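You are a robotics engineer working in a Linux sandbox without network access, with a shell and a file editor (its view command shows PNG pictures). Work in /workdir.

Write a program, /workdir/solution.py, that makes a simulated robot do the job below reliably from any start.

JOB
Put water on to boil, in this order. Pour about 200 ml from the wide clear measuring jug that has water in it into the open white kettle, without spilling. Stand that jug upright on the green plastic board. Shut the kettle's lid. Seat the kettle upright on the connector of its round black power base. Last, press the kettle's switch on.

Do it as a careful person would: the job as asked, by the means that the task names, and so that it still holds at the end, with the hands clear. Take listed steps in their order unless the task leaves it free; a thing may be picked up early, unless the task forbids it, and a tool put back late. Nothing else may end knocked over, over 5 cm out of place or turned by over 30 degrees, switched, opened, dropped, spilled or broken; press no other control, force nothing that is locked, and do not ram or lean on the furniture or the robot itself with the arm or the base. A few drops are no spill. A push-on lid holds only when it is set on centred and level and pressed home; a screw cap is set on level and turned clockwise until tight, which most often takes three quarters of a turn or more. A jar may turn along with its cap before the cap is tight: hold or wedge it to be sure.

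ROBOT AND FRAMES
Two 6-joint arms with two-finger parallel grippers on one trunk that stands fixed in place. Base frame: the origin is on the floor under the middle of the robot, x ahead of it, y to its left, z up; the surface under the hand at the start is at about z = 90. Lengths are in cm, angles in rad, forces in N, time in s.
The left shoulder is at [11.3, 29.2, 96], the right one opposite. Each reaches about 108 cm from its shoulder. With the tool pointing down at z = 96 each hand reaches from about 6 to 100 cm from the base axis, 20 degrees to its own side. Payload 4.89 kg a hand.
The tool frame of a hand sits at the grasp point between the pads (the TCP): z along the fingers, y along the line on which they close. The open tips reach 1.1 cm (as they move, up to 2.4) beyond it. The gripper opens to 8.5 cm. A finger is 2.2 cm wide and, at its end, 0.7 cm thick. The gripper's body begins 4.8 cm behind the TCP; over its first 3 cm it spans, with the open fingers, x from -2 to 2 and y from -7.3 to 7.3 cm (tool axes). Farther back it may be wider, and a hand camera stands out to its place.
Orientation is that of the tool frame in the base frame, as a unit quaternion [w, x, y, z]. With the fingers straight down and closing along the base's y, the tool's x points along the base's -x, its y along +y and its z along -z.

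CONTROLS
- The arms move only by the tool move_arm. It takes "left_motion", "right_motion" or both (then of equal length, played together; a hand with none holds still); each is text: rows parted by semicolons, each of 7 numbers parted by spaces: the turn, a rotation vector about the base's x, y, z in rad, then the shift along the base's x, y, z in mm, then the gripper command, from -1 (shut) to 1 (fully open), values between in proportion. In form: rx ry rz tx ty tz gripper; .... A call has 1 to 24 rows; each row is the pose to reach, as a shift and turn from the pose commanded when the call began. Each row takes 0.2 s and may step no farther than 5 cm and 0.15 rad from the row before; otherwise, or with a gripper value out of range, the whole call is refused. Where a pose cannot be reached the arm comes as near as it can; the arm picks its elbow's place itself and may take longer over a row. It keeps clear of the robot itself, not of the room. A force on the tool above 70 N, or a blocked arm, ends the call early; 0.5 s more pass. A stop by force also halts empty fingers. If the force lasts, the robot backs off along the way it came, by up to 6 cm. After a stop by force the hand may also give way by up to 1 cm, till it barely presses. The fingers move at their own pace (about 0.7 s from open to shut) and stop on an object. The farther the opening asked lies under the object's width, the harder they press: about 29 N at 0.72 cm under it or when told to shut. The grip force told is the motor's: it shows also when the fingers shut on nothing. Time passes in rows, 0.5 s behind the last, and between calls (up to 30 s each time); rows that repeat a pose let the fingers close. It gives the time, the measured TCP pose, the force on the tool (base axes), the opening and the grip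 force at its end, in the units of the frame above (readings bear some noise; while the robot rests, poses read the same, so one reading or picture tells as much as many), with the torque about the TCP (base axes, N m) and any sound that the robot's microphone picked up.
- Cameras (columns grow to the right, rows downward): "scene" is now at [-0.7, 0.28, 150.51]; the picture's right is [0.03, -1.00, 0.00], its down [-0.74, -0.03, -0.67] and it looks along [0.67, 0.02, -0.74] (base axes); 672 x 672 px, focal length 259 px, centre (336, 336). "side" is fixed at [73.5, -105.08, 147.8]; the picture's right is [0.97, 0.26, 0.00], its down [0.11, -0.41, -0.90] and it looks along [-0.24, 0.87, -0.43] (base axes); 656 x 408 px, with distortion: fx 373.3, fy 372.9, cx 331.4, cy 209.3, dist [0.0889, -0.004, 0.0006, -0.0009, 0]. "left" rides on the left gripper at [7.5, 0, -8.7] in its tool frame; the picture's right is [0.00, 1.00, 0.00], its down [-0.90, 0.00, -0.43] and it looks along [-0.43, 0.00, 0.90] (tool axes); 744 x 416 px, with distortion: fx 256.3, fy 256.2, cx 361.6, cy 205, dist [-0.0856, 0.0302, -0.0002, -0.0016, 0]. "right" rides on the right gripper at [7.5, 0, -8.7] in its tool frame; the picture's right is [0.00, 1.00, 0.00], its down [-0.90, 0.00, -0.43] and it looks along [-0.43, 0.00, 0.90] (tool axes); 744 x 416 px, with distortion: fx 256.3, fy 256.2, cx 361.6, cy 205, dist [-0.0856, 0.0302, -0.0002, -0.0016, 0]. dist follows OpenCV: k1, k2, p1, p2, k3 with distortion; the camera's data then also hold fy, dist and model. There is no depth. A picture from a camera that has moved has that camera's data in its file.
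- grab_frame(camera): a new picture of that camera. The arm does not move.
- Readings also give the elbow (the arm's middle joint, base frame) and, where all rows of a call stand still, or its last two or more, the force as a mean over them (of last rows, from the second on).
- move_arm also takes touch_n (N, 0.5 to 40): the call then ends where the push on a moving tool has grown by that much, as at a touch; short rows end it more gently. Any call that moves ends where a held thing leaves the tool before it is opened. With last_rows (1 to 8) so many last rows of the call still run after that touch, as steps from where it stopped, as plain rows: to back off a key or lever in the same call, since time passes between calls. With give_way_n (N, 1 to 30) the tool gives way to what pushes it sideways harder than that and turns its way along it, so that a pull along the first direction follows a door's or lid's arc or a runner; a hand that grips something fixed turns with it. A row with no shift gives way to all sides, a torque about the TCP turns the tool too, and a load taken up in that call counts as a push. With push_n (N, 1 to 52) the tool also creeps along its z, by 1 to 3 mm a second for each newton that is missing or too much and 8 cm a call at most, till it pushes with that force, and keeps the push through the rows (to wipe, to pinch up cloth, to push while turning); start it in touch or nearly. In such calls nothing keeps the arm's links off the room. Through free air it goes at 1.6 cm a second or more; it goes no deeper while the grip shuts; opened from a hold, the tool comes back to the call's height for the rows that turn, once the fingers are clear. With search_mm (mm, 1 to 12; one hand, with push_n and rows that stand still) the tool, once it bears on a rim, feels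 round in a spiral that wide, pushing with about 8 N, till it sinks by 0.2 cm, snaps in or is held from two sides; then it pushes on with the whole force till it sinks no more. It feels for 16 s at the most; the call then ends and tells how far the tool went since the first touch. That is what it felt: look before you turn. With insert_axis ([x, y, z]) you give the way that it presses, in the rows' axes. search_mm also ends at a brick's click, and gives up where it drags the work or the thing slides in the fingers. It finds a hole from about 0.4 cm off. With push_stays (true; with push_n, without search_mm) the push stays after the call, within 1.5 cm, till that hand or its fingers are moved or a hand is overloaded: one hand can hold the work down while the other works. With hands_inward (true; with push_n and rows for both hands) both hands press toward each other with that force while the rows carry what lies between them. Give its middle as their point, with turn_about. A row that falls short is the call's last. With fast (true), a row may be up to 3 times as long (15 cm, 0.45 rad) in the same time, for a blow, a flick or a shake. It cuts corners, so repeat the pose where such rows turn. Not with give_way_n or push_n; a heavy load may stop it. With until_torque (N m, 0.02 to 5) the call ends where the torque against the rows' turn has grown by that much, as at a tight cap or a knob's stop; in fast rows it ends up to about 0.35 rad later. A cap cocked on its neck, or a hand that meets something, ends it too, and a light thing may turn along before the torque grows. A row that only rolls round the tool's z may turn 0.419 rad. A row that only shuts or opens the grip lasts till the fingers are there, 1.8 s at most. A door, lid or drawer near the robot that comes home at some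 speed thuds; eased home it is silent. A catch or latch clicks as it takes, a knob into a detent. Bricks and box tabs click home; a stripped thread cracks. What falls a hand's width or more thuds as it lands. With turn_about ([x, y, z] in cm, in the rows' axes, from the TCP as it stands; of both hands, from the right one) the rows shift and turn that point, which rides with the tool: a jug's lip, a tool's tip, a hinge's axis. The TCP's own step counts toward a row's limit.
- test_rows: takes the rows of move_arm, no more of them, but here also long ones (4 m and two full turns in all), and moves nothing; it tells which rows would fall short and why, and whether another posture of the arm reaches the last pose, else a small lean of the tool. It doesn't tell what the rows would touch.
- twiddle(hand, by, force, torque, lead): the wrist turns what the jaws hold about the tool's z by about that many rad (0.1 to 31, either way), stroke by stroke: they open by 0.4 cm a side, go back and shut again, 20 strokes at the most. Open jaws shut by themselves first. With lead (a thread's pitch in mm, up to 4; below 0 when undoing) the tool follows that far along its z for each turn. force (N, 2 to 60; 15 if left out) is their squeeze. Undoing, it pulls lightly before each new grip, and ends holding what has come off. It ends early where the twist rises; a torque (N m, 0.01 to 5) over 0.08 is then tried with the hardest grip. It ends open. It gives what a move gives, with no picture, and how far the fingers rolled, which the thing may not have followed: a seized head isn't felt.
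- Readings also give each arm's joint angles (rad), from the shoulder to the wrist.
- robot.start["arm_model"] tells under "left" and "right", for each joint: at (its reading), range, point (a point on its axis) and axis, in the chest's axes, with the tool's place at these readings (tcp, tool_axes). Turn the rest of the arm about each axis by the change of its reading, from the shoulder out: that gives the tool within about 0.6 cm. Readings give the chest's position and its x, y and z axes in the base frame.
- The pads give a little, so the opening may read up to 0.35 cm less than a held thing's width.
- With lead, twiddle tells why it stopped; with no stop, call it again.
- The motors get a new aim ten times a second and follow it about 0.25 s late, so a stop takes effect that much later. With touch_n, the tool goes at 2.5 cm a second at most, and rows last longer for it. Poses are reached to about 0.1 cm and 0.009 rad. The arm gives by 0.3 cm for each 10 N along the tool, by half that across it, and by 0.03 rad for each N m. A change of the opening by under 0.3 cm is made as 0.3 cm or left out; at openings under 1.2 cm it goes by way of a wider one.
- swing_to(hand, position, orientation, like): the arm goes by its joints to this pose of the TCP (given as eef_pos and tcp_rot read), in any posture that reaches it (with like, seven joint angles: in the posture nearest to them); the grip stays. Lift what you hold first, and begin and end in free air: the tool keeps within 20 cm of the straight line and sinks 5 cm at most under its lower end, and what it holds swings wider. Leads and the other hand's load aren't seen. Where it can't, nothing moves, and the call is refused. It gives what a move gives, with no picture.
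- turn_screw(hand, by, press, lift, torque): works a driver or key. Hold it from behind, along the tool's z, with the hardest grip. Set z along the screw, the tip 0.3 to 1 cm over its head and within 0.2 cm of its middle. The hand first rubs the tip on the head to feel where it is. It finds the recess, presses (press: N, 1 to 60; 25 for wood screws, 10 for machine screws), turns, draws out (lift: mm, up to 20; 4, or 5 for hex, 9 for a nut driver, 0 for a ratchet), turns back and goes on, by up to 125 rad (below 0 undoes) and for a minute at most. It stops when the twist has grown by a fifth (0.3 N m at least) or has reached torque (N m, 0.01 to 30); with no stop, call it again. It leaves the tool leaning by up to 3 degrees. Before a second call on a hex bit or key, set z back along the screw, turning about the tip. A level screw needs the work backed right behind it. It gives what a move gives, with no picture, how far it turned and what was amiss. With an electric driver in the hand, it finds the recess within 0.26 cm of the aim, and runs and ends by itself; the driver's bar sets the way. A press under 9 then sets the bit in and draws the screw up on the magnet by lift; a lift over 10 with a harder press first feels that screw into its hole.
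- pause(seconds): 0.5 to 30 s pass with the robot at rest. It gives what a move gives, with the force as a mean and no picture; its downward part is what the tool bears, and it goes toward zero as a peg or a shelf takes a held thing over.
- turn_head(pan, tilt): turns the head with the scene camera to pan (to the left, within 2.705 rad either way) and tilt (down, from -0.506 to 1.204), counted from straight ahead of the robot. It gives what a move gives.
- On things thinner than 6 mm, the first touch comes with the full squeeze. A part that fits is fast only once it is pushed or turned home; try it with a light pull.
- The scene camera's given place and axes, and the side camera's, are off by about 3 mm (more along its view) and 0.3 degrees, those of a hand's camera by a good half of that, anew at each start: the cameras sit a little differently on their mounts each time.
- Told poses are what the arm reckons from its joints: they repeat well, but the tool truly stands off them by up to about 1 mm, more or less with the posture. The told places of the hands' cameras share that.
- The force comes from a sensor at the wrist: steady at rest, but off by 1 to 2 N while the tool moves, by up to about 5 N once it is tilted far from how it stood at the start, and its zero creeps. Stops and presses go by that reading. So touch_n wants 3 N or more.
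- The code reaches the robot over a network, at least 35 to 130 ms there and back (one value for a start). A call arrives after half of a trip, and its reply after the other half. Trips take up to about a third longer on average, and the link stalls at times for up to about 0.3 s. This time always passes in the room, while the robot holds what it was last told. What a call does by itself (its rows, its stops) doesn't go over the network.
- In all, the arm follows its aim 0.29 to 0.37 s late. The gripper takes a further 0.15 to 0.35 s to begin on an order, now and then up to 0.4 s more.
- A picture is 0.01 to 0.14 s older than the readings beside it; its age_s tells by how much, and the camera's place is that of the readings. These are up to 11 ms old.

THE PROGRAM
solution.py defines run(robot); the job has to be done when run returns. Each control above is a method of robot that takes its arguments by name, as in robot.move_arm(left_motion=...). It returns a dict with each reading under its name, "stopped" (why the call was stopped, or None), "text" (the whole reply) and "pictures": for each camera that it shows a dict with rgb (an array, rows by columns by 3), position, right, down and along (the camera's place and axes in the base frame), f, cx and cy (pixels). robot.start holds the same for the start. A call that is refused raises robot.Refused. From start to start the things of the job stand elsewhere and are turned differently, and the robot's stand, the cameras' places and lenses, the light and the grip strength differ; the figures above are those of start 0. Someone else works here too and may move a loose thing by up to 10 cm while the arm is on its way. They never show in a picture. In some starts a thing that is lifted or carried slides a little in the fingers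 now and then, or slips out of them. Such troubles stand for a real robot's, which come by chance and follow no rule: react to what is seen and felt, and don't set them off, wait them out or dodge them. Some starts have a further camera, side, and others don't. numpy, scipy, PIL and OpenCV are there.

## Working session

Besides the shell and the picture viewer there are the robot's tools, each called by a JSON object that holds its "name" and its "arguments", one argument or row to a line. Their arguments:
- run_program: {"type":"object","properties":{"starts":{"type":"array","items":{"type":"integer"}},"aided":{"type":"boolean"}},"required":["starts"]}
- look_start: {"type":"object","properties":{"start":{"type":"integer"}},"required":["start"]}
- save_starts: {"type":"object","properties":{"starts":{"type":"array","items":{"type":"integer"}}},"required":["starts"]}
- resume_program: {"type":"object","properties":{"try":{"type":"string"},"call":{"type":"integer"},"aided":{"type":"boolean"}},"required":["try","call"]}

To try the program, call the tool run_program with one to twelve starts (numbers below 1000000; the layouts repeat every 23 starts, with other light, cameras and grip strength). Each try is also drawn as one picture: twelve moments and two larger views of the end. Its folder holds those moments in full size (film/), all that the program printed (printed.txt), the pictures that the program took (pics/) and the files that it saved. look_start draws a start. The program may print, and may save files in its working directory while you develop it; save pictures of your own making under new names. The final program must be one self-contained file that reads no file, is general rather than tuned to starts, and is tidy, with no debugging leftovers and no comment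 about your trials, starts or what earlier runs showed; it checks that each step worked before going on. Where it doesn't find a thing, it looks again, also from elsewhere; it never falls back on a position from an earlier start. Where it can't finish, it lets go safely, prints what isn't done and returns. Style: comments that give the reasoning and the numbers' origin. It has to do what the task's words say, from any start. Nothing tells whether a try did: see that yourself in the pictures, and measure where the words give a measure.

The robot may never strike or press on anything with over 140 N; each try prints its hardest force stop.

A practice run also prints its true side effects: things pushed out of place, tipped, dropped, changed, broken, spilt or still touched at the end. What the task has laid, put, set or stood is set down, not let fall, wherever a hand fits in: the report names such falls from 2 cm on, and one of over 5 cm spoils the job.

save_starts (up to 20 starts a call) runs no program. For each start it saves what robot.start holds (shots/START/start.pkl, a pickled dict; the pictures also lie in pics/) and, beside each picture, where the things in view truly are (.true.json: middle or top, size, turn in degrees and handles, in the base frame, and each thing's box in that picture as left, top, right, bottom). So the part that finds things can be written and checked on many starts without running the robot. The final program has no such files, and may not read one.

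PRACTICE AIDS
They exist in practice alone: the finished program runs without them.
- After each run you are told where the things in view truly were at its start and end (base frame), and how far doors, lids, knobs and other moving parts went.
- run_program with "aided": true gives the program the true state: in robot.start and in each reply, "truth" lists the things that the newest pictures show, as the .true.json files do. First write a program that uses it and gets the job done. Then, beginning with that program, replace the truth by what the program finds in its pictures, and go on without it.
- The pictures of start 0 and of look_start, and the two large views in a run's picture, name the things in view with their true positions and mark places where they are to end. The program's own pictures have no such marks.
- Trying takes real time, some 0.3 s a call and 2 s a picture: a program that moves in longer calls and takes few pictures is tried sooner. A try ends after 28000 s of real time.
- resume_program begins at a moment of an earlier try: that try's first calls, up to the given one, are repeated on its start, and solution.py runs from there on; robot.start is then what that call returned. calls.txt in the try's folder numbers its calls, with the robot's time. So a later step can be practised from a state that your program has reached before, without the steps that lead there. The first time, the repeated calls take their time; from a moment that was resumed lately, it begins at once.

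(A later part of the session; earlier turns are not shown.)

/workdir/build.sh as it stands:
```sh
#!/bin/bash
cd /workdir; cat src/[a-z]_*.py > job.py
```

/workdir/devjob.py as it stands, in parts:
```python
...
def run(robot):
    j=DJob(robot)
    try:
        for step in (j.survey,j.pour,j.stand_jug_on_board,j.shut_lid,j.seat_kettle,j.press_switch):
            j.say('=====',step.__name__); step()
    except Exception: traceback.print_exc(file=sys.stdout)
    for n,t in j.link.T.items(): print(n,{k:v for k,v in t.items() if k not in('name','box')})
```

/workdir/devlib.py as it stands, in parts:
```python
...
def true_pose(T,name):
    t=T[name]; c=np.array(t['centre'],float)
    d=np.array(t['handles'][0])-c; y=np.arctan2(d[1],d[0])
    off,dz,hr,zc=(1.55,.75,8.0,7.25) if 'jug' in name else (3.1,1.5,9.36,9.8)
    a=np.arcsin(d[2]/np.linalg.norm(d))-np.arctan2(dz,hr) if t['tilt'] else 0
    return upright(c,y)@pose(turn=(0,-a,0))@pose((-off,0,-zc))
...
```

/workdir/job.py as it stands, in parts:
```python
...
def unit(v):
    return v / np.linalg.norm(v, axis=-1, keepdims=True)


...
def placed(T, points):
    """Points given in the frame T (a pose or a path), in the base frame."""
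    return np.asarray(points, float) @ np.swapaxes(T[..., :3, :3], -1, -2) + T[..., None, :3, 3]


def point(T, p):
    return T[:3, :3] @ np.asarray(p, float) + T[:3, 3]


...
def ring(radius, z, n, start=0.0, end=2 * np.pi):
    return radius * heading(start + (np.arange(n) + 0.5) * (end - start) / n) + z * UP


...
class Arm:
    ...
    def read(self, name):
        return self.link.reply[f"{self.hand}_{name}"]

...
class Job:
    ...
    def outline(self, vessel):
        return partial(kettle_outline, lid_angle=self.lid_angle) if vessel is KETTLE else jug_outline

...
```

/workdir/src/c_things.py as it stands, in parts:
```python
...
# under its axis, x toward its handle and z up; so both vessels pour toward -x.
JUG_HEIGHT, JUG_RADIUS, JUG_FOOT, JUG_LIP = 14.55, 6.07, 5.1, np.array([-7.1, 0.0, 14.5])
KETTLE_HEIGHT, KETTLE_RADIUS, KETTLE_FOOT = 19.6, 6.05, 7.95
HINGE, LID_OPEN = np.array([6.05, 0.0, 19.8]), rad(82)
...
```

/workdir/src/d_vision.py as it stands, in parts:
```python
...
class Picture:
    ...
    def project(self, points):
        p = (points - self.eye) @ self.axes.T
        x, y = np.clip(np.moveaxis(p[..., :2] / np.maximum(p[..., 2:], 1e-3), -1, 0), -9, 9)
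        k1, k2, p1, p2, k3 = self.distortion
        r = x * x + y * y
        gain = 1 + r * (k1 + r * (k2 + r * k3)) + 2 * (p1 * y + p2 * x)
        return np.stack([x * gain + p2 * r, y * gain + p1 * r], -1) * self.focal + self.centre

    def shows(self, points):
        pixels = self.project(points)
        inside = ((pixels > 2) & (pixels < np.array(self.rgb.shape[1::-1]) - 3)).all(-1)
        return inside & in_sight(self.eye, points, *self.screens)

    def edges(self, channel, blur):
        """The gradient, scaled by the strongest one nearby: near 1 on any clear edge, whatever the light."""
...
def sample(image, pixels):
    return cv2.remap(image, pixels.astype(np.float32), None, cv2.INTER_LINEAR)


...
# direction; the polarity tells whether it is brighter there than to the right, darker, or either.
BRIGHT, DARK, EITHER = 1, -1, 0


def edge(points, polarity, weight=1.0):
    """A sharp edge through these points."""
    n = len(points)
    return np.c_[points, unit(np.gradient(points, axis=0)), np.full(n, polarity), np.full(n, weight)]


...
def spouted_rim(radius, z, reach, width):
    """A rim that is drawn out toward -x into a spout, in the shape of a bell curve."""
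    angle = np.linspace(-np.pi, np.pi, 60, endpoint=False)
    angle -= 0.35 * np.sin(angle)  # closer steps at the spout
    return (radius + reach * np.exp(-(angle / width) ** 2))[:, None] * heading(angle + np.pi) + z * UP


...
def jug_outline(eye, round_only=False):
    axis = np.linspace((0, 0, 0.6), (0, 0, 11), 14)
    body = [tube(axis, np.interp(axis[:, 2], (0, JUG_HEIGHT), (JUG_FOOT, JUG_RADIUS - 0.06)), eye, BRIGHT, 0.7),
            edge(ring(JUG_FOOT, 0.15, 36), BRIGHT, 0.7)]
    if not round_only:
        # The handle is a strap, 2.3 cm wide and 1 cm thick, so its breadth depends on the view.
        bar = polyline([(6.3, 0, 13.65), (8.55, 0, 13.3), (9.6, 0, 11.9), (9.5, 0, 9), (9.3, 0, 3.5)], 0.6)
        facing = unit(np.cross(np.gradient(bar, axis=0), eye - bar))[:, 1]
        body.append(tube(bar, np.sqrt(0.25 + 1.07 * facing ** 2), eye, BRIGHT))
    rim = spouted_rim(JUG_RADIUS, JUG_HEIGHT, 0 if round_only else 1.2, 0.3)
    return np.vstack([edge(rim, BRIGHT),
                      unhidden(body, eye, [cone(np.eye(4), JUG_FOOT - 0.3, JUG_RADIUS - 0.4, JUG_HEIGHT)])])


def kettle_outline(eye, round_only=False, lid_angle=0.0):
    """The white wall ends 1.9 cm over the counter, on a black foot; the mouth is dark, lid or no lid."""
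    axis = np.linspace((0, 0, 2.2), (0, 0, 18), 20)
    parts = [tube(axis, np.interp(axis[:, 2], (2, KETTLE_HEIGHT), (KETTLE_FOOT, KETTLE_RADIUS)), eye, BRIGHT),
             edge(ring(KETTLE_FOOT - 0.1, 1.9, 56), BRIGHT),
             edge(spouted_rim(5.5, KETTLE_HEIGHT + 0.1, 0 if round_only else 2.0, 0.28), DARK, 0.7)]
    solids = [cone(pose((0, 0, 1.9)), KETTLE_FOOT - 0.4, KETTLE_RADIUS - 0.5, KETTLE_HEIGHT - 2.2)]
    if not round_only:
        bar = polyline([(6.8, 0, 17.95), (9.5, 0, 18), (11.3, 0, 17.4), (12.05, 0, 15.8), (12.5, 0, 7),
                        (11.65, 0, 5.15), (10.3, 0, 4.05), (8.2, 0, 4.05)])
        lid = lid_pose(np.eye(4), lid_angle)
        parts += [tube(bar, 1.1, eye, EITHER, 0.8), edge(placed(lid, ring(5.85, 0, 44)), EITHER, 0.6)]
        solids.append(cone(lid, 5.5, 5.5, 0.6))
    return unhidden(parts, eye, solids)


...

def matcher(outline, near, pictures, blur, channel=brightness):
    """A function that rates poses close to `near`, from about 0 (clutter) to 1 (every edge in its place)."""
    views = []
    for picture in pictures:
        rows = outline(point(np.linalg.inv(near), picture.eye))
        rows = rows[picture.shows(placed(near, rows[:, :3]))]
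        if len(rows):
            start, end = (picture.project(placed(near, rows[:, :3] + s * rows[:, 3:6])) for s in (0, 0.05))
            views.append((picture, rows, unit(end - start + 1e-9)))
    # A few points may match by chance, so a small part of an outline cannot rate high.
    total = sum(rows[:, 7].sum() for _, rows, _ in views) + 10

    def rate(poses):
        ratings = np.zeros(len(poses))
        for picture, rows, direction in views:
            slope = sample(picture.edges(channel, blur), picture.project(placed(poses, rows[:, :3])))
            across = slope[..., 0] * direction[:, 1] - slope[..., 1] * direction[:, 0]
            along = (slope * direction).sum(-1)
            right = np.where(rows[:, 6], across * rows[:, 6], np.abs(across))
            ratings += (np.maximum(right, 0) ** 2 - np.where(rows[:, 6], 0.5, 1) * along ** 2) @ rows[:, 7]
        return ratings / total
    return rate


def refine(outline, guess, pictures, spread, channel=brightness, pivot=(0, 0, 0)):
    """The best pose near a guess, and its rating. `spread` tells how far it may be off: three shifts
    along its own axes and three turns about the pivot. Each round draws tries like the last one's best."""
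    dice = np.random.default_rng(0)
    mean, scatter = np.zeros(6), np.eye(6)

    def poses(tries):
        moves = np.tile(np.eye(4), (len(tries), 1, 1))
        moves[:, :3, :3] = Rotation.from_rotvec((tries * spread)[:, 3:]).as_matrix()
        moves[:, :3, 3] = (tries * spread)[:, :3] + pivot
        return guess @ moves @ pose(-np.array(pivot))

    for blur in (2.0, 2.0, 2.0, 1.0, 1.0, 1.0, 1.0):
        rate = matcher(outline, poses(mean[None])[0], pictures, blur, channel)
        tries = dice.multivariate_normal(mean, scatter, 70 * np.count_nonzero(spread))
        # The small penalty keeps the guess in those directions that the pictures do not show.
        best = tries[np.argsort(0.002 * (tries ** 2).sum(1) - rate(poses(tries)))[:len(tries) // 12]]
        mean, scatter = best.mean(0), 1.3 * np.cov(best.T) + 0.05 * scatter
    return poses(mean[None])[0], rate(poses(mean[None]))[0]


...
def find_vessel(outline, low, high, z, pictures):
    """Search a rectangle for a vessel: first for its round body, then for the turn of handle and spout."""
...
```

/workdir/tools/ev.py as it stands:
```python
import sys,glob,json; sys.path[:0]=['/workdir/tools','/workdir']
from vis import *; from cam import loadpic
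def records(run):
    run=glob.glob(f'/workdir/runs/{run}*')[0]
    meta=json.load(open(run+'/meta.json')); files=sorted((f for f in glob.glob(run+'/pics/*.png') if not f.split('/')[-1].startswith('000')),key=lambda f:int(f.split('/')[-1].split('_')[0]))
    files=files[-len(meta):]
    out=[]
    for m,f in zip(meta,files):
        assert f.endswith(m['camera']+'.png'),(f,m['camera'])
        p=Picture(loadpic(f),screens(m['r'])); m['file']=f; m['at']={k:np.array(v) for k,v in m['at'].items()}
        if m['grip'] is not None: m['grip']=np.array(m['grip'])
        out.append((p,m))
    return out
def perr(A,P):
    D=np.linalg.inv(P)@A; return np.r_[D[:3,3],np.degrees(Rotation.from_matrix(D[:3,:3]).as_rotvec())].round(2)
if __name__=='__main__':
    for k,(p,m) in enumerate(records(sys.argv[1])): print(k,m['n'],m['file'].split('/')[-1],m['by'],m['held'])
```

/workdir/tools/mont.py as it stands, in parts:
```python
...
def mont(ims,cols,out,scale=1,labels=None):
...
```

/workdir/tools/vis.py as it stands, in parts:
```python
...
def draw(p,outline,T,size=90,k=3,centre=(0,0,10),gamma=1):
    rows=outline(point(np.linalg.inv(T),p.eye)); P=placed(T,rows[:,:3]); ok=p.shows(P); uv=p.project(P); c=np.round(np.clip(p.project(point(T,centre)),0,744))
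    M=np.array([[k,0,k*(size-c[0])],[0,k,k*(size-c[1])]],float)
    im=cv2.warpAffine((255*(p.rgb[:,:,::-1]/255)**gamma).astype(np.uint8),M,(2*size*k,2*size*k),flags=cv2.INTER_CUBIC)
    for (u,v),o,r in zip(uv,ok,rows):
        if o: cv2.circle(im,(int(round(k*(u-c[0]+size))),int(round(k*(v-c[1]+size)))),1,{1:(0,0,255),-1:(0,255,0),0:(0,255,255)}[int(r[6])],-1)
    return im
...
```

View /workdir/viz/m1.png

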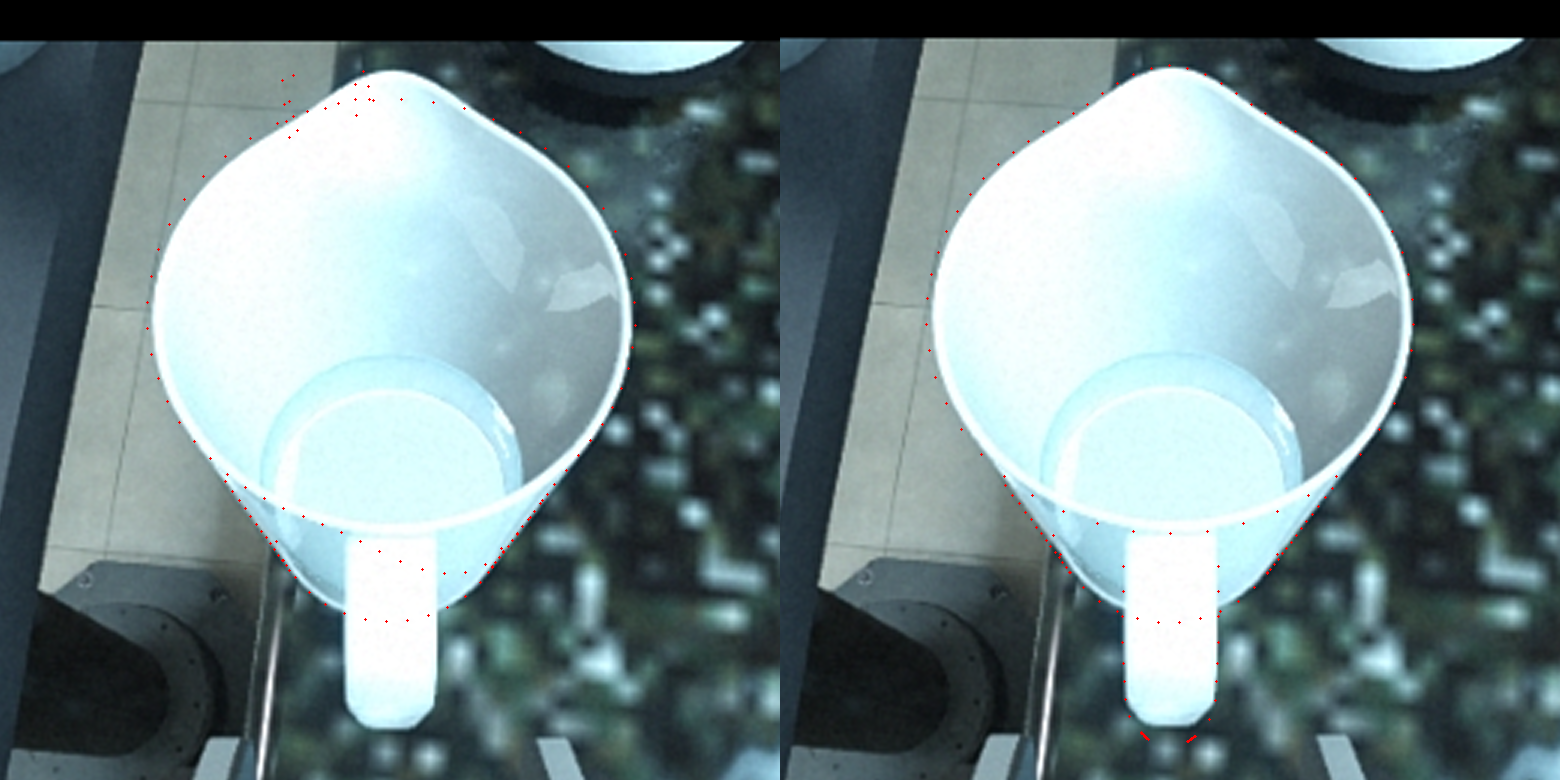

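```bash
cd /workdir; python - <<'E'
s=open('/workdir/src/d_vision.py').read()
old=s[s.index('def matcher'):s.index('def refine')]
new='''def matcher(outline, near, pictures, blur, channel=brightness):
    """A function that rates poses close to `near`, from about 0 (clutter) to 1 (every edge in its place)."""
    views = []
    for picture in pictures:
        eye = point(np.linalg.inv(near), picture.eye)
        rows = outline(eye)
        rows = rows[picture.shows(placed(near, rows[:, :3]))]
        if len(rows):
            start, end = (picture.project(placed(near, rows[:, :3] + s * rows[:, 3:6])) for s in (0, 0.05))
            # An edge that is seen end-on is short in the picture, and counts for less.
            weights = rows[:, 7] * np.linalg.norm(np.cross(unit(rows[:, :3] - eye), rows[:, 3:6]), axis=1)
            views.append((picture, rows[:, :3], rows[:, 6], weights, unit(end - start + 1e-9)))
    # A few points may match by chance, so a small part of an outline cannot rate high.
    total = sum(view[3].sum() for view in views) + 10

    def rate(poses):
        ratings = np.zeros(len(poses))
        for picture, points, polarity, weights, direction in views:
            left = direction[:, ::-1] * (1, -1)
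            pixels = picture.project(placed(poses, points)) - GLARE * polarity[:, None] * left
            slope = sample(picture.edges(channel, blur), pixels)
            across, along = (slope * left).sum(-1), (slope * direction).sum(-1)
            across = np.where(polarity, np.maximum(across * polarity, 0), across)
            ratings += (across ** 2 - np.where(polarity, 0.5, 1) * along ** 2) @ weights
        return ratings / total
    return rate


'''
s=s.replace(old,new).replace("BRIGHT, DARK, EITHER = 1, -1, 0\n","BRIGHT, DARK, EITHER = 1, -1, 0\nGLARE = 0.4  # pixels by which the bright side of an edge spreads over the dark one\n")
open('/workdir/src/d_vision.py','w').write(s)
E
./build.sh; cat tools/calib.py
```

```text
from vis import *
from scipy.optimize import minimize
JP=dict(R=6.0,Z=14.4,reach=1.15,width=.3,foot=5.0,fz=.15,w0=5.0,w1=5.9,b0z=13.5,b1x=8.4,b1z=13.3,b2x=9.4,b2z=12.2,b3x=9.5,b4x=9.3,a=1.05,b=.5)
def jo(p,eye):
    axis=np.linspace((0,0,.6),(0,0,11),14)
    bar=polyline([(6.4,0,p['b0z']),(p['b1x'],0,p['b1z']),(p['b2x'],0,p['b2z']),(p['b3x'],0,9),(p['b4x'],0,3.5)],.6)
    ac=unit(np.cross(np.gradient(bar,axis=0),eye-bar))[:,1]
    r=np.hypot(p['a']*ac,p['b']*np.sqrt(1-ac**2))
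    body=[tube(axis,np.interp(axis[:,2],(0,14.5),(p['w0'],p['w1'])),eye,1,.7),edge(ring(p['foot'],p['fz'],36),1,.7),tube(bar,r,eye,1,1)]
    return np.vstack([edge(spouted_rim(p['R'],p['Z'],p['reach'],p['width']),1),unhidden(body,eye,[cone(np.eye(4),4.75,5.6,14.5)])])
KP=dict(r0=7.8,r1=6.95,r2=5.9,fr=7.8,fz=1.8,R=5.6,Z=19.6,reach=2.2,width=.27,b0z=17.7,b1z=17.9,b2x=11.3,b2z=17.4,b3x=12.2,b4x=12.3,b5x=11.6,b5z=5,b6z=4.3,br=1.15,lr=6.05,lz=.3,lx=0,ang=8.2)
def ko(p,eye):
    axis=np.linspace((0,0,2.2),(0,0,18),20)
    parts=[tube(axis,np.polyval(np.polyfit((2,10,19.6),(p['r0'],p['r1'],p['r2']),2),axis[:,2]),eye,1),edge(ring(p['fr'],p['fz'],56),1),edge(spouted_rim(p['R'],p['Z'],p['reach'],p['width']),-1,.7)]
    bar=polyline([(6.8,0,p['b0z']),(9.5,0,p['b1z']),(p['b2x'],0,p['b2z']),(p['b3x'],0,15.8),(p['b4x'],0,7),(p['b5x'],0,p['b5z']),(10.3,0,p['b6z']),(8.2,0,p['b6z'])])
    lid=lid_pose(np.eye(4),rad(10*p['ang']))@pose((p['lx'],0,0))
    parts+=[tube(bar,p['br'],eye,0,.8),edge(placed(lid,ring(p['lr'],p['lz'],44)),0,.6)]
    return unhidden(parts,eye,[cone(pose((0,0,1.8)),7.5,5.55,17.5),cone(lid,5.5,5.5,.6)])
name,f,P0,cams=('measuring jug',jo,JP,('right','left')) if sys.argv[1]=='j' else ('kettle',ko,KP,('left','right'))
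D=[]
for s in starts():
    T=true_pose(truth(s),name)
    for p in pics(s,cams):
        if np.linalg.norm(p.eye-T[:3,3])<66 and p.shows(placed(T,ring(7,10,12))).mean()>.6: p.edges(brightness,1.0); D.append([p,T,T])
print(len(D)); P=dict(P0)
for it in range(2):
    for d in D: d[1]=refine(partial(f,P),d[2],[d[0]],(.25,.25,0,0,0,.02))[0]; d[0].fields.pop((brightness,2.0))
    print('mean err',np.mean([np.linalg.inv(d[2])[:3]@d[1][:,3] for d in D],0),np.std([err(d[1],d[2]) for d in D],0))
    S=lambda P: np.mean([matcher(partial(f,P),T,[p],1.0)(T[None])[0] for p,T,_ in D])
    for k in P:
        st=.03 if k=='width' else .1 if it else .15; xs=np.array([-2,-1,0,1,2])*st; ys=[S({**P,k:P[k]+x}) for x in xs]; c=np.polyfit(xs,ys,2)
        P[k]=round(float(P[k]+(np.clip(-c[1]/2/c[0],xs[0],xs[-1]) if c[0]<0 else xs[np.argmax(ys)])),2)
    print(S(P),P,flush=True)
```

```bash
cd /workdir/tools; export OMP_NUM_THREADS=1; (timeout 500 python calib.py j > /tmp/cj.txt &) ; timeout 500 python calib.py k; cat /tmp/cj.txt
```

```text
54
mean err [-0.02  0.01  0.  ] [0.17 0.21 0.63]
0.4049644182693658 {'r0': 7.87, 'r1': 7.03, 'r2': 5.98, 'fr': 7.81, 'fz': 1.82, 'R': 5.58, 'Z': 19.61, 'reach': 1.93, 'width': 0.29, 'b0z': 17.86, 'b1z': 17.92, 'b2x': 11.34, 'b2z': 17.44, 'b3x': 12.21, 'b4x': 12.44, 'b5x': 11.9, 'b5z': 5.26, 'b6z': 4.24, 'br': 1.11, 'lr': 5.78, 'lz': 0.0, 'lx': 0.1, 'ang': 8.2}
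mean err [-0.02  0.01  0.  ] [0.17 0.21 0.64]
0.4120518486788227 {'r0': 7.88, 'r1': 7.03, 'r2': 6.0, 'fr': 7.82, 'fz': 1.82, 'R': 5.56, 'Z': 19.61, 'reach': 1.97, 'width': 0.29, 'b0z': 18.01, 'b1z': 18.0, 'b2x': 11.29, 'b2z': 17.41, 'b3x': 12.17, 'b4x': 12.47, 'b5x': 11.99, 'b5z': 5.32, 'b6z': 4.04, 'br': 1.11, 'lr': 5.82, 'lz': -0.01, 'lx': 0.05, 'ang': 8.2}
57
mean err [ 0.1  -0.02  0.  ] [0.16 0.21 0.51]
0.5059544900129936 {'R': 6.03, 'Z': 14.44, 'reach': 1.16, 'width': 0.3, 'foot': 5.05, 'fz': 0.08, 'w0': 5.03, 'w1': 5.96, 'b0z': 13.49, 'b1x': 8.52, 'b1z': 13.27, 'b2x': 9.59, 'b2z': 12.05, 'b3x': 9.56, 'b4x': 9.37, 'a': 1.07, 'b': 0.49}
mean err [ 0.1  -0.02  0.  ] [0.16 0.21 0.48]
0.5097579334155632 {'R': 6.04, 'Z': 14.44, 'reach': 1.16, 'width': 0.3, 'foot': 5.06, 'fz': 0.1, 'w0': 5.02, 'w1': 5.98, 'b0z': 13.48, 'b1x': 8.57, 'b1z': 13.26, 'b2x': 9.59, 'b2z': 12.01, 'b3x': 9.58, 'b4x': 9.39, 'a': 1.08, 'b': 0.5}
```

```bash
cd /workdir; python - <<'E'
def sub(f,*pairs):
    s=open('/workdir/src/'+f).read()
    for a,b in zip(pairs[::2],pairs[1::2]):
        assert s.count(a)==1,(f,a,s.count(a)); s=s.replace(a,b)
    open('/workdir/src/'+f,'w').write(s)
open('/workdir/tools/sub.py','w').write('''def sub(f,*pairs):
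    s=open('/workdir/src/'+f).read()
    for a,b in zip(pairs[::2],pairs[1::2]):
        assert s.count(a)==1,(f,a,s.count(a)); s=s.replace(a,b)
    open('/workdir/src/'+f,'w').write(s)
''')
sub('c_things.py','14.55, 6.07, 5.1, np.array([-7.1, 0.0, 14.5])','14.45, 6.0, 5.03, np.array([-7.1, 0.0, 14.45])','19.6, 6.05, 7.95','19.6, 6.0, 7.88')
sub('d_vision.py','(6.3, 0, 13.65), (8.55, 0, 13.3), (9.6, 0, 11.9), (9.5, 0, 9), (9.3, 0, 3.5)','(6.3, 0, 13.5), (8.5, 0, 13.25), (9.55, 0, 12), (9.5, 0, 9), (9.35, 0, 3.5)',
 'edge(ring(JUG_FOOT, 0.15, 36)','edge(ring(JUG_FOOT, 0.1, 36)','0 if round_only else 1.2, 0.3','0 if round_only else 1.16, 0.3','JUG_RADIUS - 0.06','JUG_RADIUS - 0.05',
 'ring(KETTLE_FOOT - 0.1, 1.9, 56)','ring(KETTLE_FOOT - 0.06, 1.82, 56)','spouted_rim(5.5, KETTLE_HEIGHT + 0.1,','spouted_rim(5.56, KETTLE_HEIGHT,',
 '(12.05, 0, 15.8), (12.5, 0, 7)','(12.15, 0, 15.8), (12.5, 0, 7)','(11.65, 0, 5.15)','(11.95, 0, 5.3)')
E
./build.sh;  cat > /tmp/t.py <<'E'
import sys; sys.path[:0]=['/workdir/tools']
from ev import *
R=records('008')
for p,m in R:
    P=true_pose(m['T'],'measuring jug'); t=time.time()
    F,r=find_vessel(jug_outline,P[:2,3]-12,P[:2,3]+12,90,[p]); print(m['camera'],perr(F,P),r,time.time()-t, refine(jug_outline,P,[p],(.3,.3,0,0,0,.05))[1])
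E
OMP_NUM_THREADS=1 python /tmp/t.py
```

```text
left [ 0.09 -0.07  0.05  0.    0.   -0.25] 0.4916657229645228 0.7009491920471191 0.49806100338533266
scene [-0.15  0.03  0.05  0.    0.    0.62] 0.2988815336730517 0.7546155452728271 0.29833790836647645
left [ 0.19  0.07  0.05  0.    0.   -0.07] 0.5296022730368445 0.676567554473877 0.5551219400617675
```

{"name": "run_program", "arguments": {
  "starts": [0],
  "aided": true
}}

```text
start 0: the program ran to its end; ended at 131 s after 53 calls; force stops 0; side effects: none; picture: runs/009_start0/film.png
truly, at the start (base frame, cm): measuring jug middle [39.3, 2.1, 97.2], turned -85.0 degrees; kettle middle [47.4, 36.9, 99.8], turned 110.0 degrees; plastic board middle [44.0, -36.7, 90.5], turned -93.0 degrees; kettle lid middle [46.6, 38.9, 115.6], turned to 81.8 degrees (shut 0.0, open 82.0); kettle base middle [98.9, 17.9, 91.1], turned 24.0 degrees; kettle switch middle [55.6, 42.4, 92.2], turned to 0.0 degrees (shut 0.0, open 14.0)
truly, at the end (base frame, cm): measuring jug middle [42.7, -31.8, 98.3], turned 151.0 degrees; kettle middle [47.4, 36.9, 99.8], turned 110.0 degrees; plastic board middle [44.0, -36.7, 90.5], turned -93.0 degrees; kettle lid middle [46.6, 38.9, 115.6], turned to 81.8 degrees (shut 0.0, open 82.0); kettle base middle [98.9, 17.9, 91.1], turned 24.0 degrees; kettle switch middle [55.6, 42.4, 92.2], turned to 0.0 degrees (shut 0.0, open 14.0); mug of coffee middle [69.0, 21.5, 94.7], turned -120.0 degrees; dish cloth middle [69.5, 42.8, 90.4], its own corners [[60.0, 52.2, 90.3], [60.1, 33.3, 90.4], [78.9, 33.6, 90.3], [78.7, 52.0, 90.3]], 100% lying open
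truly, parts that move: kettle lid turns from 0 (shut) to 82 (open) degrees: 81.8 at the start, 81.8 to 81.8 on the way, 81.8 at the end; kettle switch turns from 0 (shut) to 14 (open) degrees: 0 at the start, 0 to 0 on the way, 0 at the end; dial turns from 0 (shut) to 355 (open) degrees: 0 at the start, 0 to 0 on the way, 0 at the end; top drawer slides from 0 (shut) to 420 (open) mm: 0 at the start, 0 to 0 on the way, 0 at the end; blender speed dial turns from 0 (shut) to 120 (open) degrees: 0 at the start, 0 to 0 on the way, 0 at the end; kitchen scale tare button slides from 0 (shut) to 2 (open) mm: -0 at the start, -0 to -0 on the way, -0 at the end
'yaw': 110.0, 'tilt': 0, 'foot_top_z': [90.0, 109.6], 'handles': [[44.2, 45.7, 101.3]]}
plastic board {'centre': [44.0, -36.7, 90.5], 'size': [38.0, 26.0, 1.1], 'yaw': -93.0, 'tilt': 0, 'foot_top_z': [90.0, 91.1]}
kettle lid {'centre': [46.6, 38.9, 115.6], 'handles': [[45.9, 40.9, 117.6]], 'moves': 'turns', 'axis': [-0.94, -0.33, 0.0], 'pivot': [46.3, 39.7, 109.9], 'now': 81.8, 'shut_open': [0.0, 82.0]}
kettle base {'centre': [98.9, 17.9, 91.1], 'size': [17.9, 17.9, 2.3], 'yaw': 24.0, 'tilt': 0, 'foot_top_z': [90.0, 92.3]}
kettle switch {'centre': [55.6, 42.4, 92.2], 'handles': [[56.0, 42.7, 92.6]], 'moves': 'turns', 'axis': [-0.76, 0.65, 0.0], 'pivot': [53.1, 39.4, 92.2], 'now': 0.0, 'shut_open': [0.0, 14.0]}
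mug of coffee {'centre': [69.0, 21.5, 94.7], 'size': [11.6, 7.8, 9.5], 'yaw': -120.0, 'tilt': 0, 'foot_top_z': [90.0, 99.5], 'handles': [[66.3, 16.9, 95.5]]}
greasy spoon {'centre': [70.0, 11.0, 90.9], 'size': [18.9, 3.9, 1.8], 'yaw': 3.0, 'tilt': 0, 'foot_top_z': [90.0, 91.8], 'handles': [[67.4, 10.9, 90.8]]}
used fork {'centre': [70.0, 6.0, 91.1], 'size': [19.5, 2.5, 2.2], 'yaw': -6.0, 'tilt': 0, 'foot_top_z': [90.0, 92.2], 'handles': [[67.3, 6.3, 90.7]]}
porridge bowl {'centre': [70.5, -6.5, 93.4], 'size': [15.0, 14.8, 6.8], 'yaw': -90.0, 'tilt': 0, 'foot_top_z': [90.0, 96.8]}
dial {'centre': [81.0, 26.0, 94.8], 'moves': 'turns', 'axis': [0.0, 0.0, -1.0], 'pivot': [81.0, 26.0, 93.9], 'now': 0.0, 'shut_open': [0.0, 355.0]}
used side plate {'centre': [73.0, -27.0, 91.0], 'size': [20.0, 19.7, 2.0], 'yaw': -90.0, 'tilt': 0, 'foot_top_z': [90.0, 92.0]}
top drawer {'centre': [57.5, -31.6, 77.4], 'handles': [[33.7, -31.5, 81.4]], 'moves': 'slides', 'axis': [-1.0, 0.0, 0.0], 'now': 0.0, 'shut_open': [0.0, 42.0]}
dish cloth {'centre': [69.5, 42.8, 90.4], 'corners': [[78.9, 33.6, 90.3], [78.7, 52.0, 90.3], [60.0, 52.2, 90.3], [60.1, 33.3, 90.4]], 'top_z': 91.6, 'own_corners': [[60.0, 52.2, 90.3], [60.1, 33.3, 90.4], [78.9, 33.6, 90.3], [78.7, 52.0, 90.3]], 'lies_open': 1.0}
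blender speed dial {'centre': [83.7, 42.0, 98.5], 'handles': [[83.8, 42.0, 98.5]], 'moves': 'turns', 'axis': [1.0, 0.0, -0.06], 'pivot': [84.9, 42.0, 98.4], 'now': 0.0, 'shut_open': [0.0, 120.0]}
kitchen timer {'centre': [81.0, 26.0, 91.7], 'size': [6.2, 6.2, 3.4], 'yaw': -90.0, 'tilt': 0, 'foot_top_z': [90.0, 93.4]}
kitchen scale tare button {'centre': [64.7, 62.1, 91.9], 'handles': [[64.7, 62.1, 92.1]], 'moves': 'slides', 'axis': [0.0, 0.0, -1.0], 'now': -0.0, 'shut_open': [0.0, 0.2]}
```

```bash
cd /workdir; sed -i "s/for n,t in j.link.T.items(): print(n,{k:v for k,v in t.items() if k not in('name','box')})/print('.'*1500)/" devjob.py; grep -v "{'centre" runs/009_start0/printed.txt | cut -c1-250; python tools/ev.py 009
```

```text
[0] t=0.0 ===== survey
[0] t=0.0   search the kettle 3 [48.35 33.8  90.  ] 109 rated 0.31
[0] t=0.0   search the jug 3 [39.17  3.74 90.  ] -86 rated 0.35
[0] t=0.0   search the board 3 [ 43.82 -36.69  91.1 ] 87 rated 0.49
[0] t=0.0 ===== pour
[4] t=19.5   search the jug 2 [39.09  3.62 90.  ] -85 rated 0.38
[4] t=19.5 sight the jug True err [ 0.02 -0.08  0.05] [ 0.    0.   -0.05] true [39.16  3.64 89.95] tilt 0.0/0
[4] t=19.5 take left the jug 55 cam 1.0
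[7] t=28.9   search the jug 1 [39.26  3.45 90.  ] -85 rated 0.5
[7] t=28.9 sight the jug True err [0.2  0.08 0.05] [ 0.    0.   -0.14] true [39.16  3.64 89.95] tilt 0.0/0
[13] t=39.8 hold the jug err [ 0.09 -0.01 -0.14] [-0.42  0.41  0.5 ] true [39.28  3.41 92.82] tilt 1.0/1 grip [ 7.93 -0.12 12.82] 54.4 2.16 28.6
[16] t=46.0 hold the jug err [ 0.14  0.13 -0.18] [0.24 0.31 0.24] true [39.11  3.48 95.26] tilt 30.4/30 grip [ 7.9  -0.08 12.84] 53.9 2.16 28.4
[16] t=46.0 water 256.0
[18] t=50.2   search the kettle 1 [48.18 33.79 90.  ] -171 rated 0.35
[18] t=50.2 sight the kettle False err [-0.09  0.33  0.  ] [ 0.    0.   78.68] true [48.46 33.99 90.  ] tilt 0.0/0
[19] t=50.2 hold the jug err [ 0.16  0.07 -0.19] [ 0.2   0.28 -0.33] true [ 47.36  13.36 106.96] tilt 30.5/31 grip [ 7.89 -0.   12.85] 53.9 2.16 28.5
[19] t=50.2 water 258.0
[21] t=55.6   search the kettle 1 [48.18 33.82 90.  ] 176 rated 0.32
[21] t=55.6 sight the kettle False err [-0.06  0.32  0.  ] [ 0.    0.   65.72] true [48.46 33.99 90.  ] tilt 0.0/0
[22] t=55.6 hold the jug err [ 0.19  0.07 -0.29] [0.29 0.04 0.03] true [ 47.59  16.97 111.41] tilt 50.7/51 grip [ 7.93  0.02 13.01] 54.1 2.16 28.9
[22] t=55.6 water 250.0
[26] t=71.8 hold the jug err [ 0.22 -0.25 -0.27] [-2.44  0.17 -1.1 ] true [ 47.8   16.59 114.24] tilt 68.9/69 grip [ 7.91  0.01 12.97] 54.1 2.16 29.0
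[29] t=80.7 hold the jug err [ 0.13 -0.31 -0.24] [-2.44  0.63 -0.82] true [ 47.9   16.7  114.76] tilt 71.8/72 grip [ 7.88  0.02 12.99] 54.2 2.16 28.6
[31] t=84.0 hold the jug err [ 0.24 -0.07 -0.26] [-0.97 -0.06 -0.89] true [ 47.69  16.91 111.56] tilt 51.3/52 grip [ 7.88  0.04 12.93] 54.0 2.16 28.7
[31] t=84.0 water 104.0
[34] t=89.2 hold the jug err [ 0.31 -0.06 -0.23] [-0.47 -0.42 -0.56] true [ 47.43  13.58 107.03] tilt 29.5/30 grip [ 7.88  0.03 12.87] 54.0 2.16 29.3
[34] t=89.2 water 102.0
Poured 154 of 256 ml.
[34] t=89.2 ===== stand_jug_on_board
[37] t=99.5 hold the jug err [ 0.12  0.12 -0.09] [-0.3   0.15 -0.75] true [ 44.13 -32.71  94.12] tilt 1.0/1 grip [ 8.03 -0.02 12.84] 53.4 2.16 28.6
   [39] t=104.3 stopped in row 11 (left hand): the force on the tool changed by as much as was asked; the commanded pose now lies on the row's line, as far along as the tool got [] [37.04, -28.66, 104.29] [0.4, 0.9, -1.0]
[39] t=104.3 lowered 0.4 err [-0.1   0.14  0.35] [-0.11  0.39 -0.91] true [ 44.05 -32.55  91.15] tilt 0.0/0 [0.4, 0.9, -1.0]
[42] t=108.4   search the jug 1 [ 43.86 -32.61  91.1 ] 151 rated 0.29
[42] t=108.4 sight the jug True err [0.14 0.13 0.05] [0.   0.   0.74] true [ 44.05 -32.57  91.05] tilt 0.0/0
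[42] t=108.4 ===== shut_lid
[45] t=113.5   search the kettle 2 [48.36 33.91 90.  ] -107 rated 0.31
[45] t=113.5 sight the kettle False err [-0.03  0.12  0.  ] [  0.     0.   142.76] true [48.46 33.99 90.  ] tilt 0.0/0
Traceback (most recent call last):
  File "/workdir/devjob.py", line 49, in run
    j.say('=====',step.__name__); step()
                                  ~~~~^^
  File "/workdir/job.py", line 1233, in shut_lid
    raise Upset("the lid did not catch")
job.Upset: the lid did not catch
0 3 004_left.png ['run', 'pour', 'sight_from_above', 'look_from'] None
1 4 005_scene.png ['<module>', 'run', 'pour', 'sight_from_above'] None
2 7 009_left.png ['run', 'pour', 'take', 'take'] None
3 10 013_left.png ['run', 'pour', 'take', 'take'] None
4 13 016_left.png ['take', 'take', 'check_hold', 'check_hold'] the jug
5 16 020_left.png ['measure_water', 'measure_water', 'check_hold', 'check_hold'] the jug
6 18 023_scene.png ['_run_code', '<module>', 'run', 'pour'] the jug
7 19 024_left.png ['measure_water', 'measure_water', 'check_hold', 'check_hold'] the jug
8 21 027_scene.png ['_run_code', '<module>', 'run', 'pour'] the jug
9 22 028_left.png ['measure_water', 'measure_water', 'check_hold', 'check_hold'] the jug
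10 26 034_left.png ['run', 'pour', 'check_hold', 'check_hold'] the jug
11 29 038_left.png ['run', 'pour', 'check_hold', 'check_hold'] the jug
12 31 040_left.png ['measure_water', 'measure_water', 'check_hold', 'check_hold'] the jug
13 34 044_left.png ['measure_water', 'measure_water', 'check_hold', 'check_hold'] the jug
14 37 048_left.png ['stand_jug_on_board', 'set_down', 'check_hold', 'check_hold'] the jug
15 42 055_left.png ['_run_code', '<module>', 'run', 'stand_jug_on_board'] None
16 44 057_left.png ['run', 'shut_lid', 'sight_from_above', 'look_from'] None
17 45 058_scene.png ['<module>', 'run', 'shut_lid', 'sight_from_above'] None
18 48 062_left.png ['_run_code', '<module>', 'run', 'shut_lid'] None
19 53 068_left.png ['_run_code', '<module>', 'run', 'shut_lid'] None
```

View /workdir/runs/009_start0/film.png

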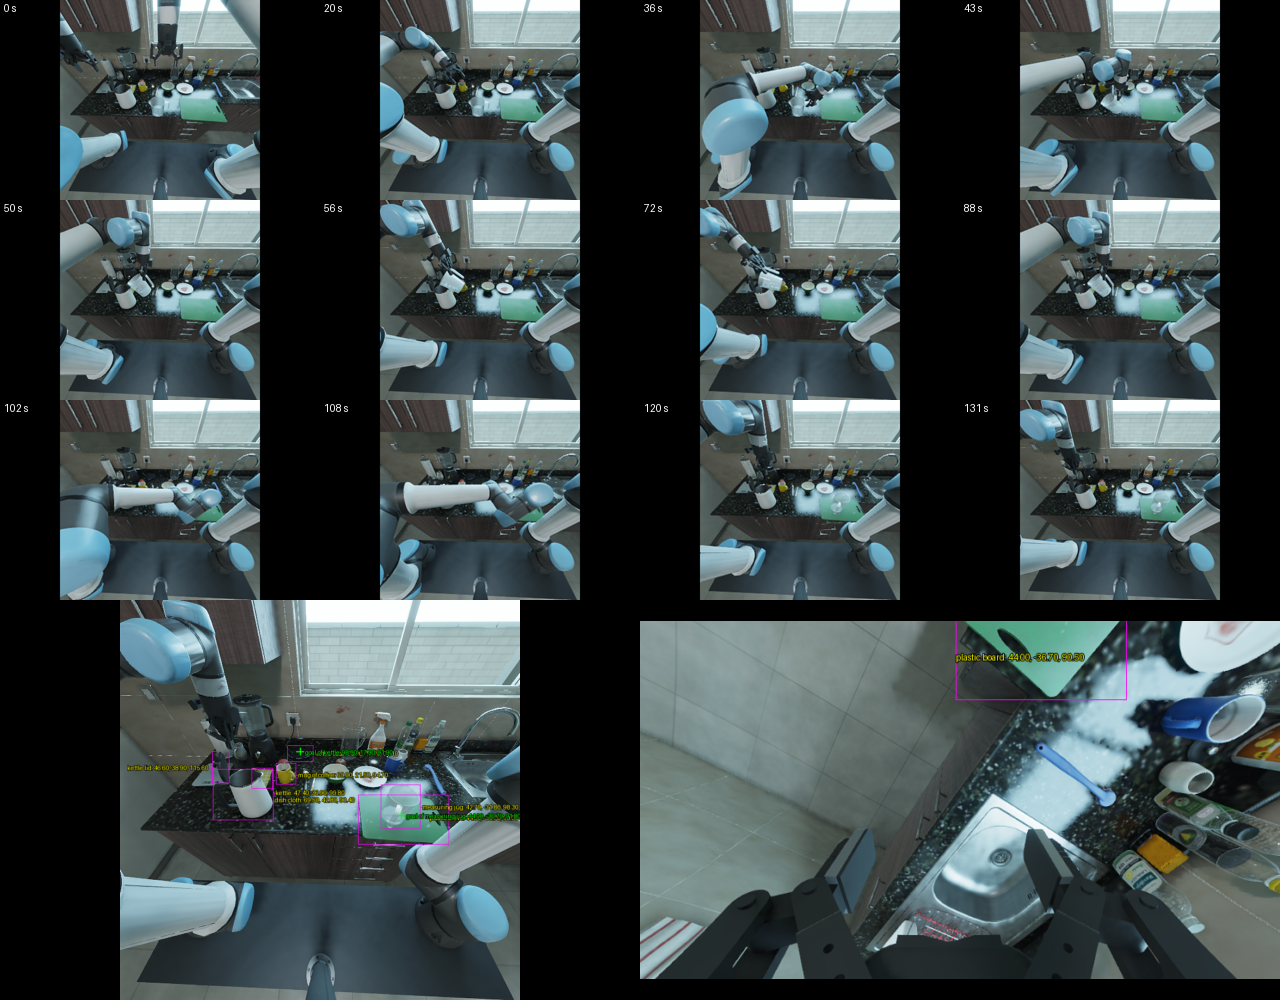

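```bash
cd /workdir; cat > /tmp/t.py <<'E'
import sys; sys.path[:0]=['/workdir/tools']
from ev import *
R=records('009'); ol=partial(kettle_outline,lid_angle=LID_OPEN); ims=[]
for k in (16,17,6):
    p,m=R[k]
    P=true_pose(m['T'],'kettle'); t=time.time()
    F,r=find_vessel(ol,P[:2,3]-12,P[:2,3]+12,90,[p]); G,r2=refine(ol,P,[p],(.3,.3,0,0,0,.05)); print(m['camera'],perr(F,P),r,perr(G,P),r2)
    z=(160,2) if m['camera']!='scene' else (64,5)
    ims+=[draw(p,ol,F,*z,gamma=.6),draw(p,ol,G,*z,gamma=.6)]
mont(ims[::2]+ims[1::2],3,'/workdir/viz/m1.png')
E
OMP_NUM_THREADS=1 python /tmp/t.py
```

```text
left [ -0.12   0.1    0.     0.     0.   164.26] 0.27226992190159066 [-0.11  0.1   0.    0.    0.   -1.75] 0.2609502581169848
scene [ -0.07   0.31   0.     0.     0.   130.04] 0.3452504714477707 [-0.01  0.32  0.    0.    0.   -2.8 ] 0.34492147619978925
scene [-0.09  0.33  0.    0.    0.   78.64] 0.35287051359085675 [-0.08  0.4   0.    0.    0.   -2.74] 0.3428236141784551
```

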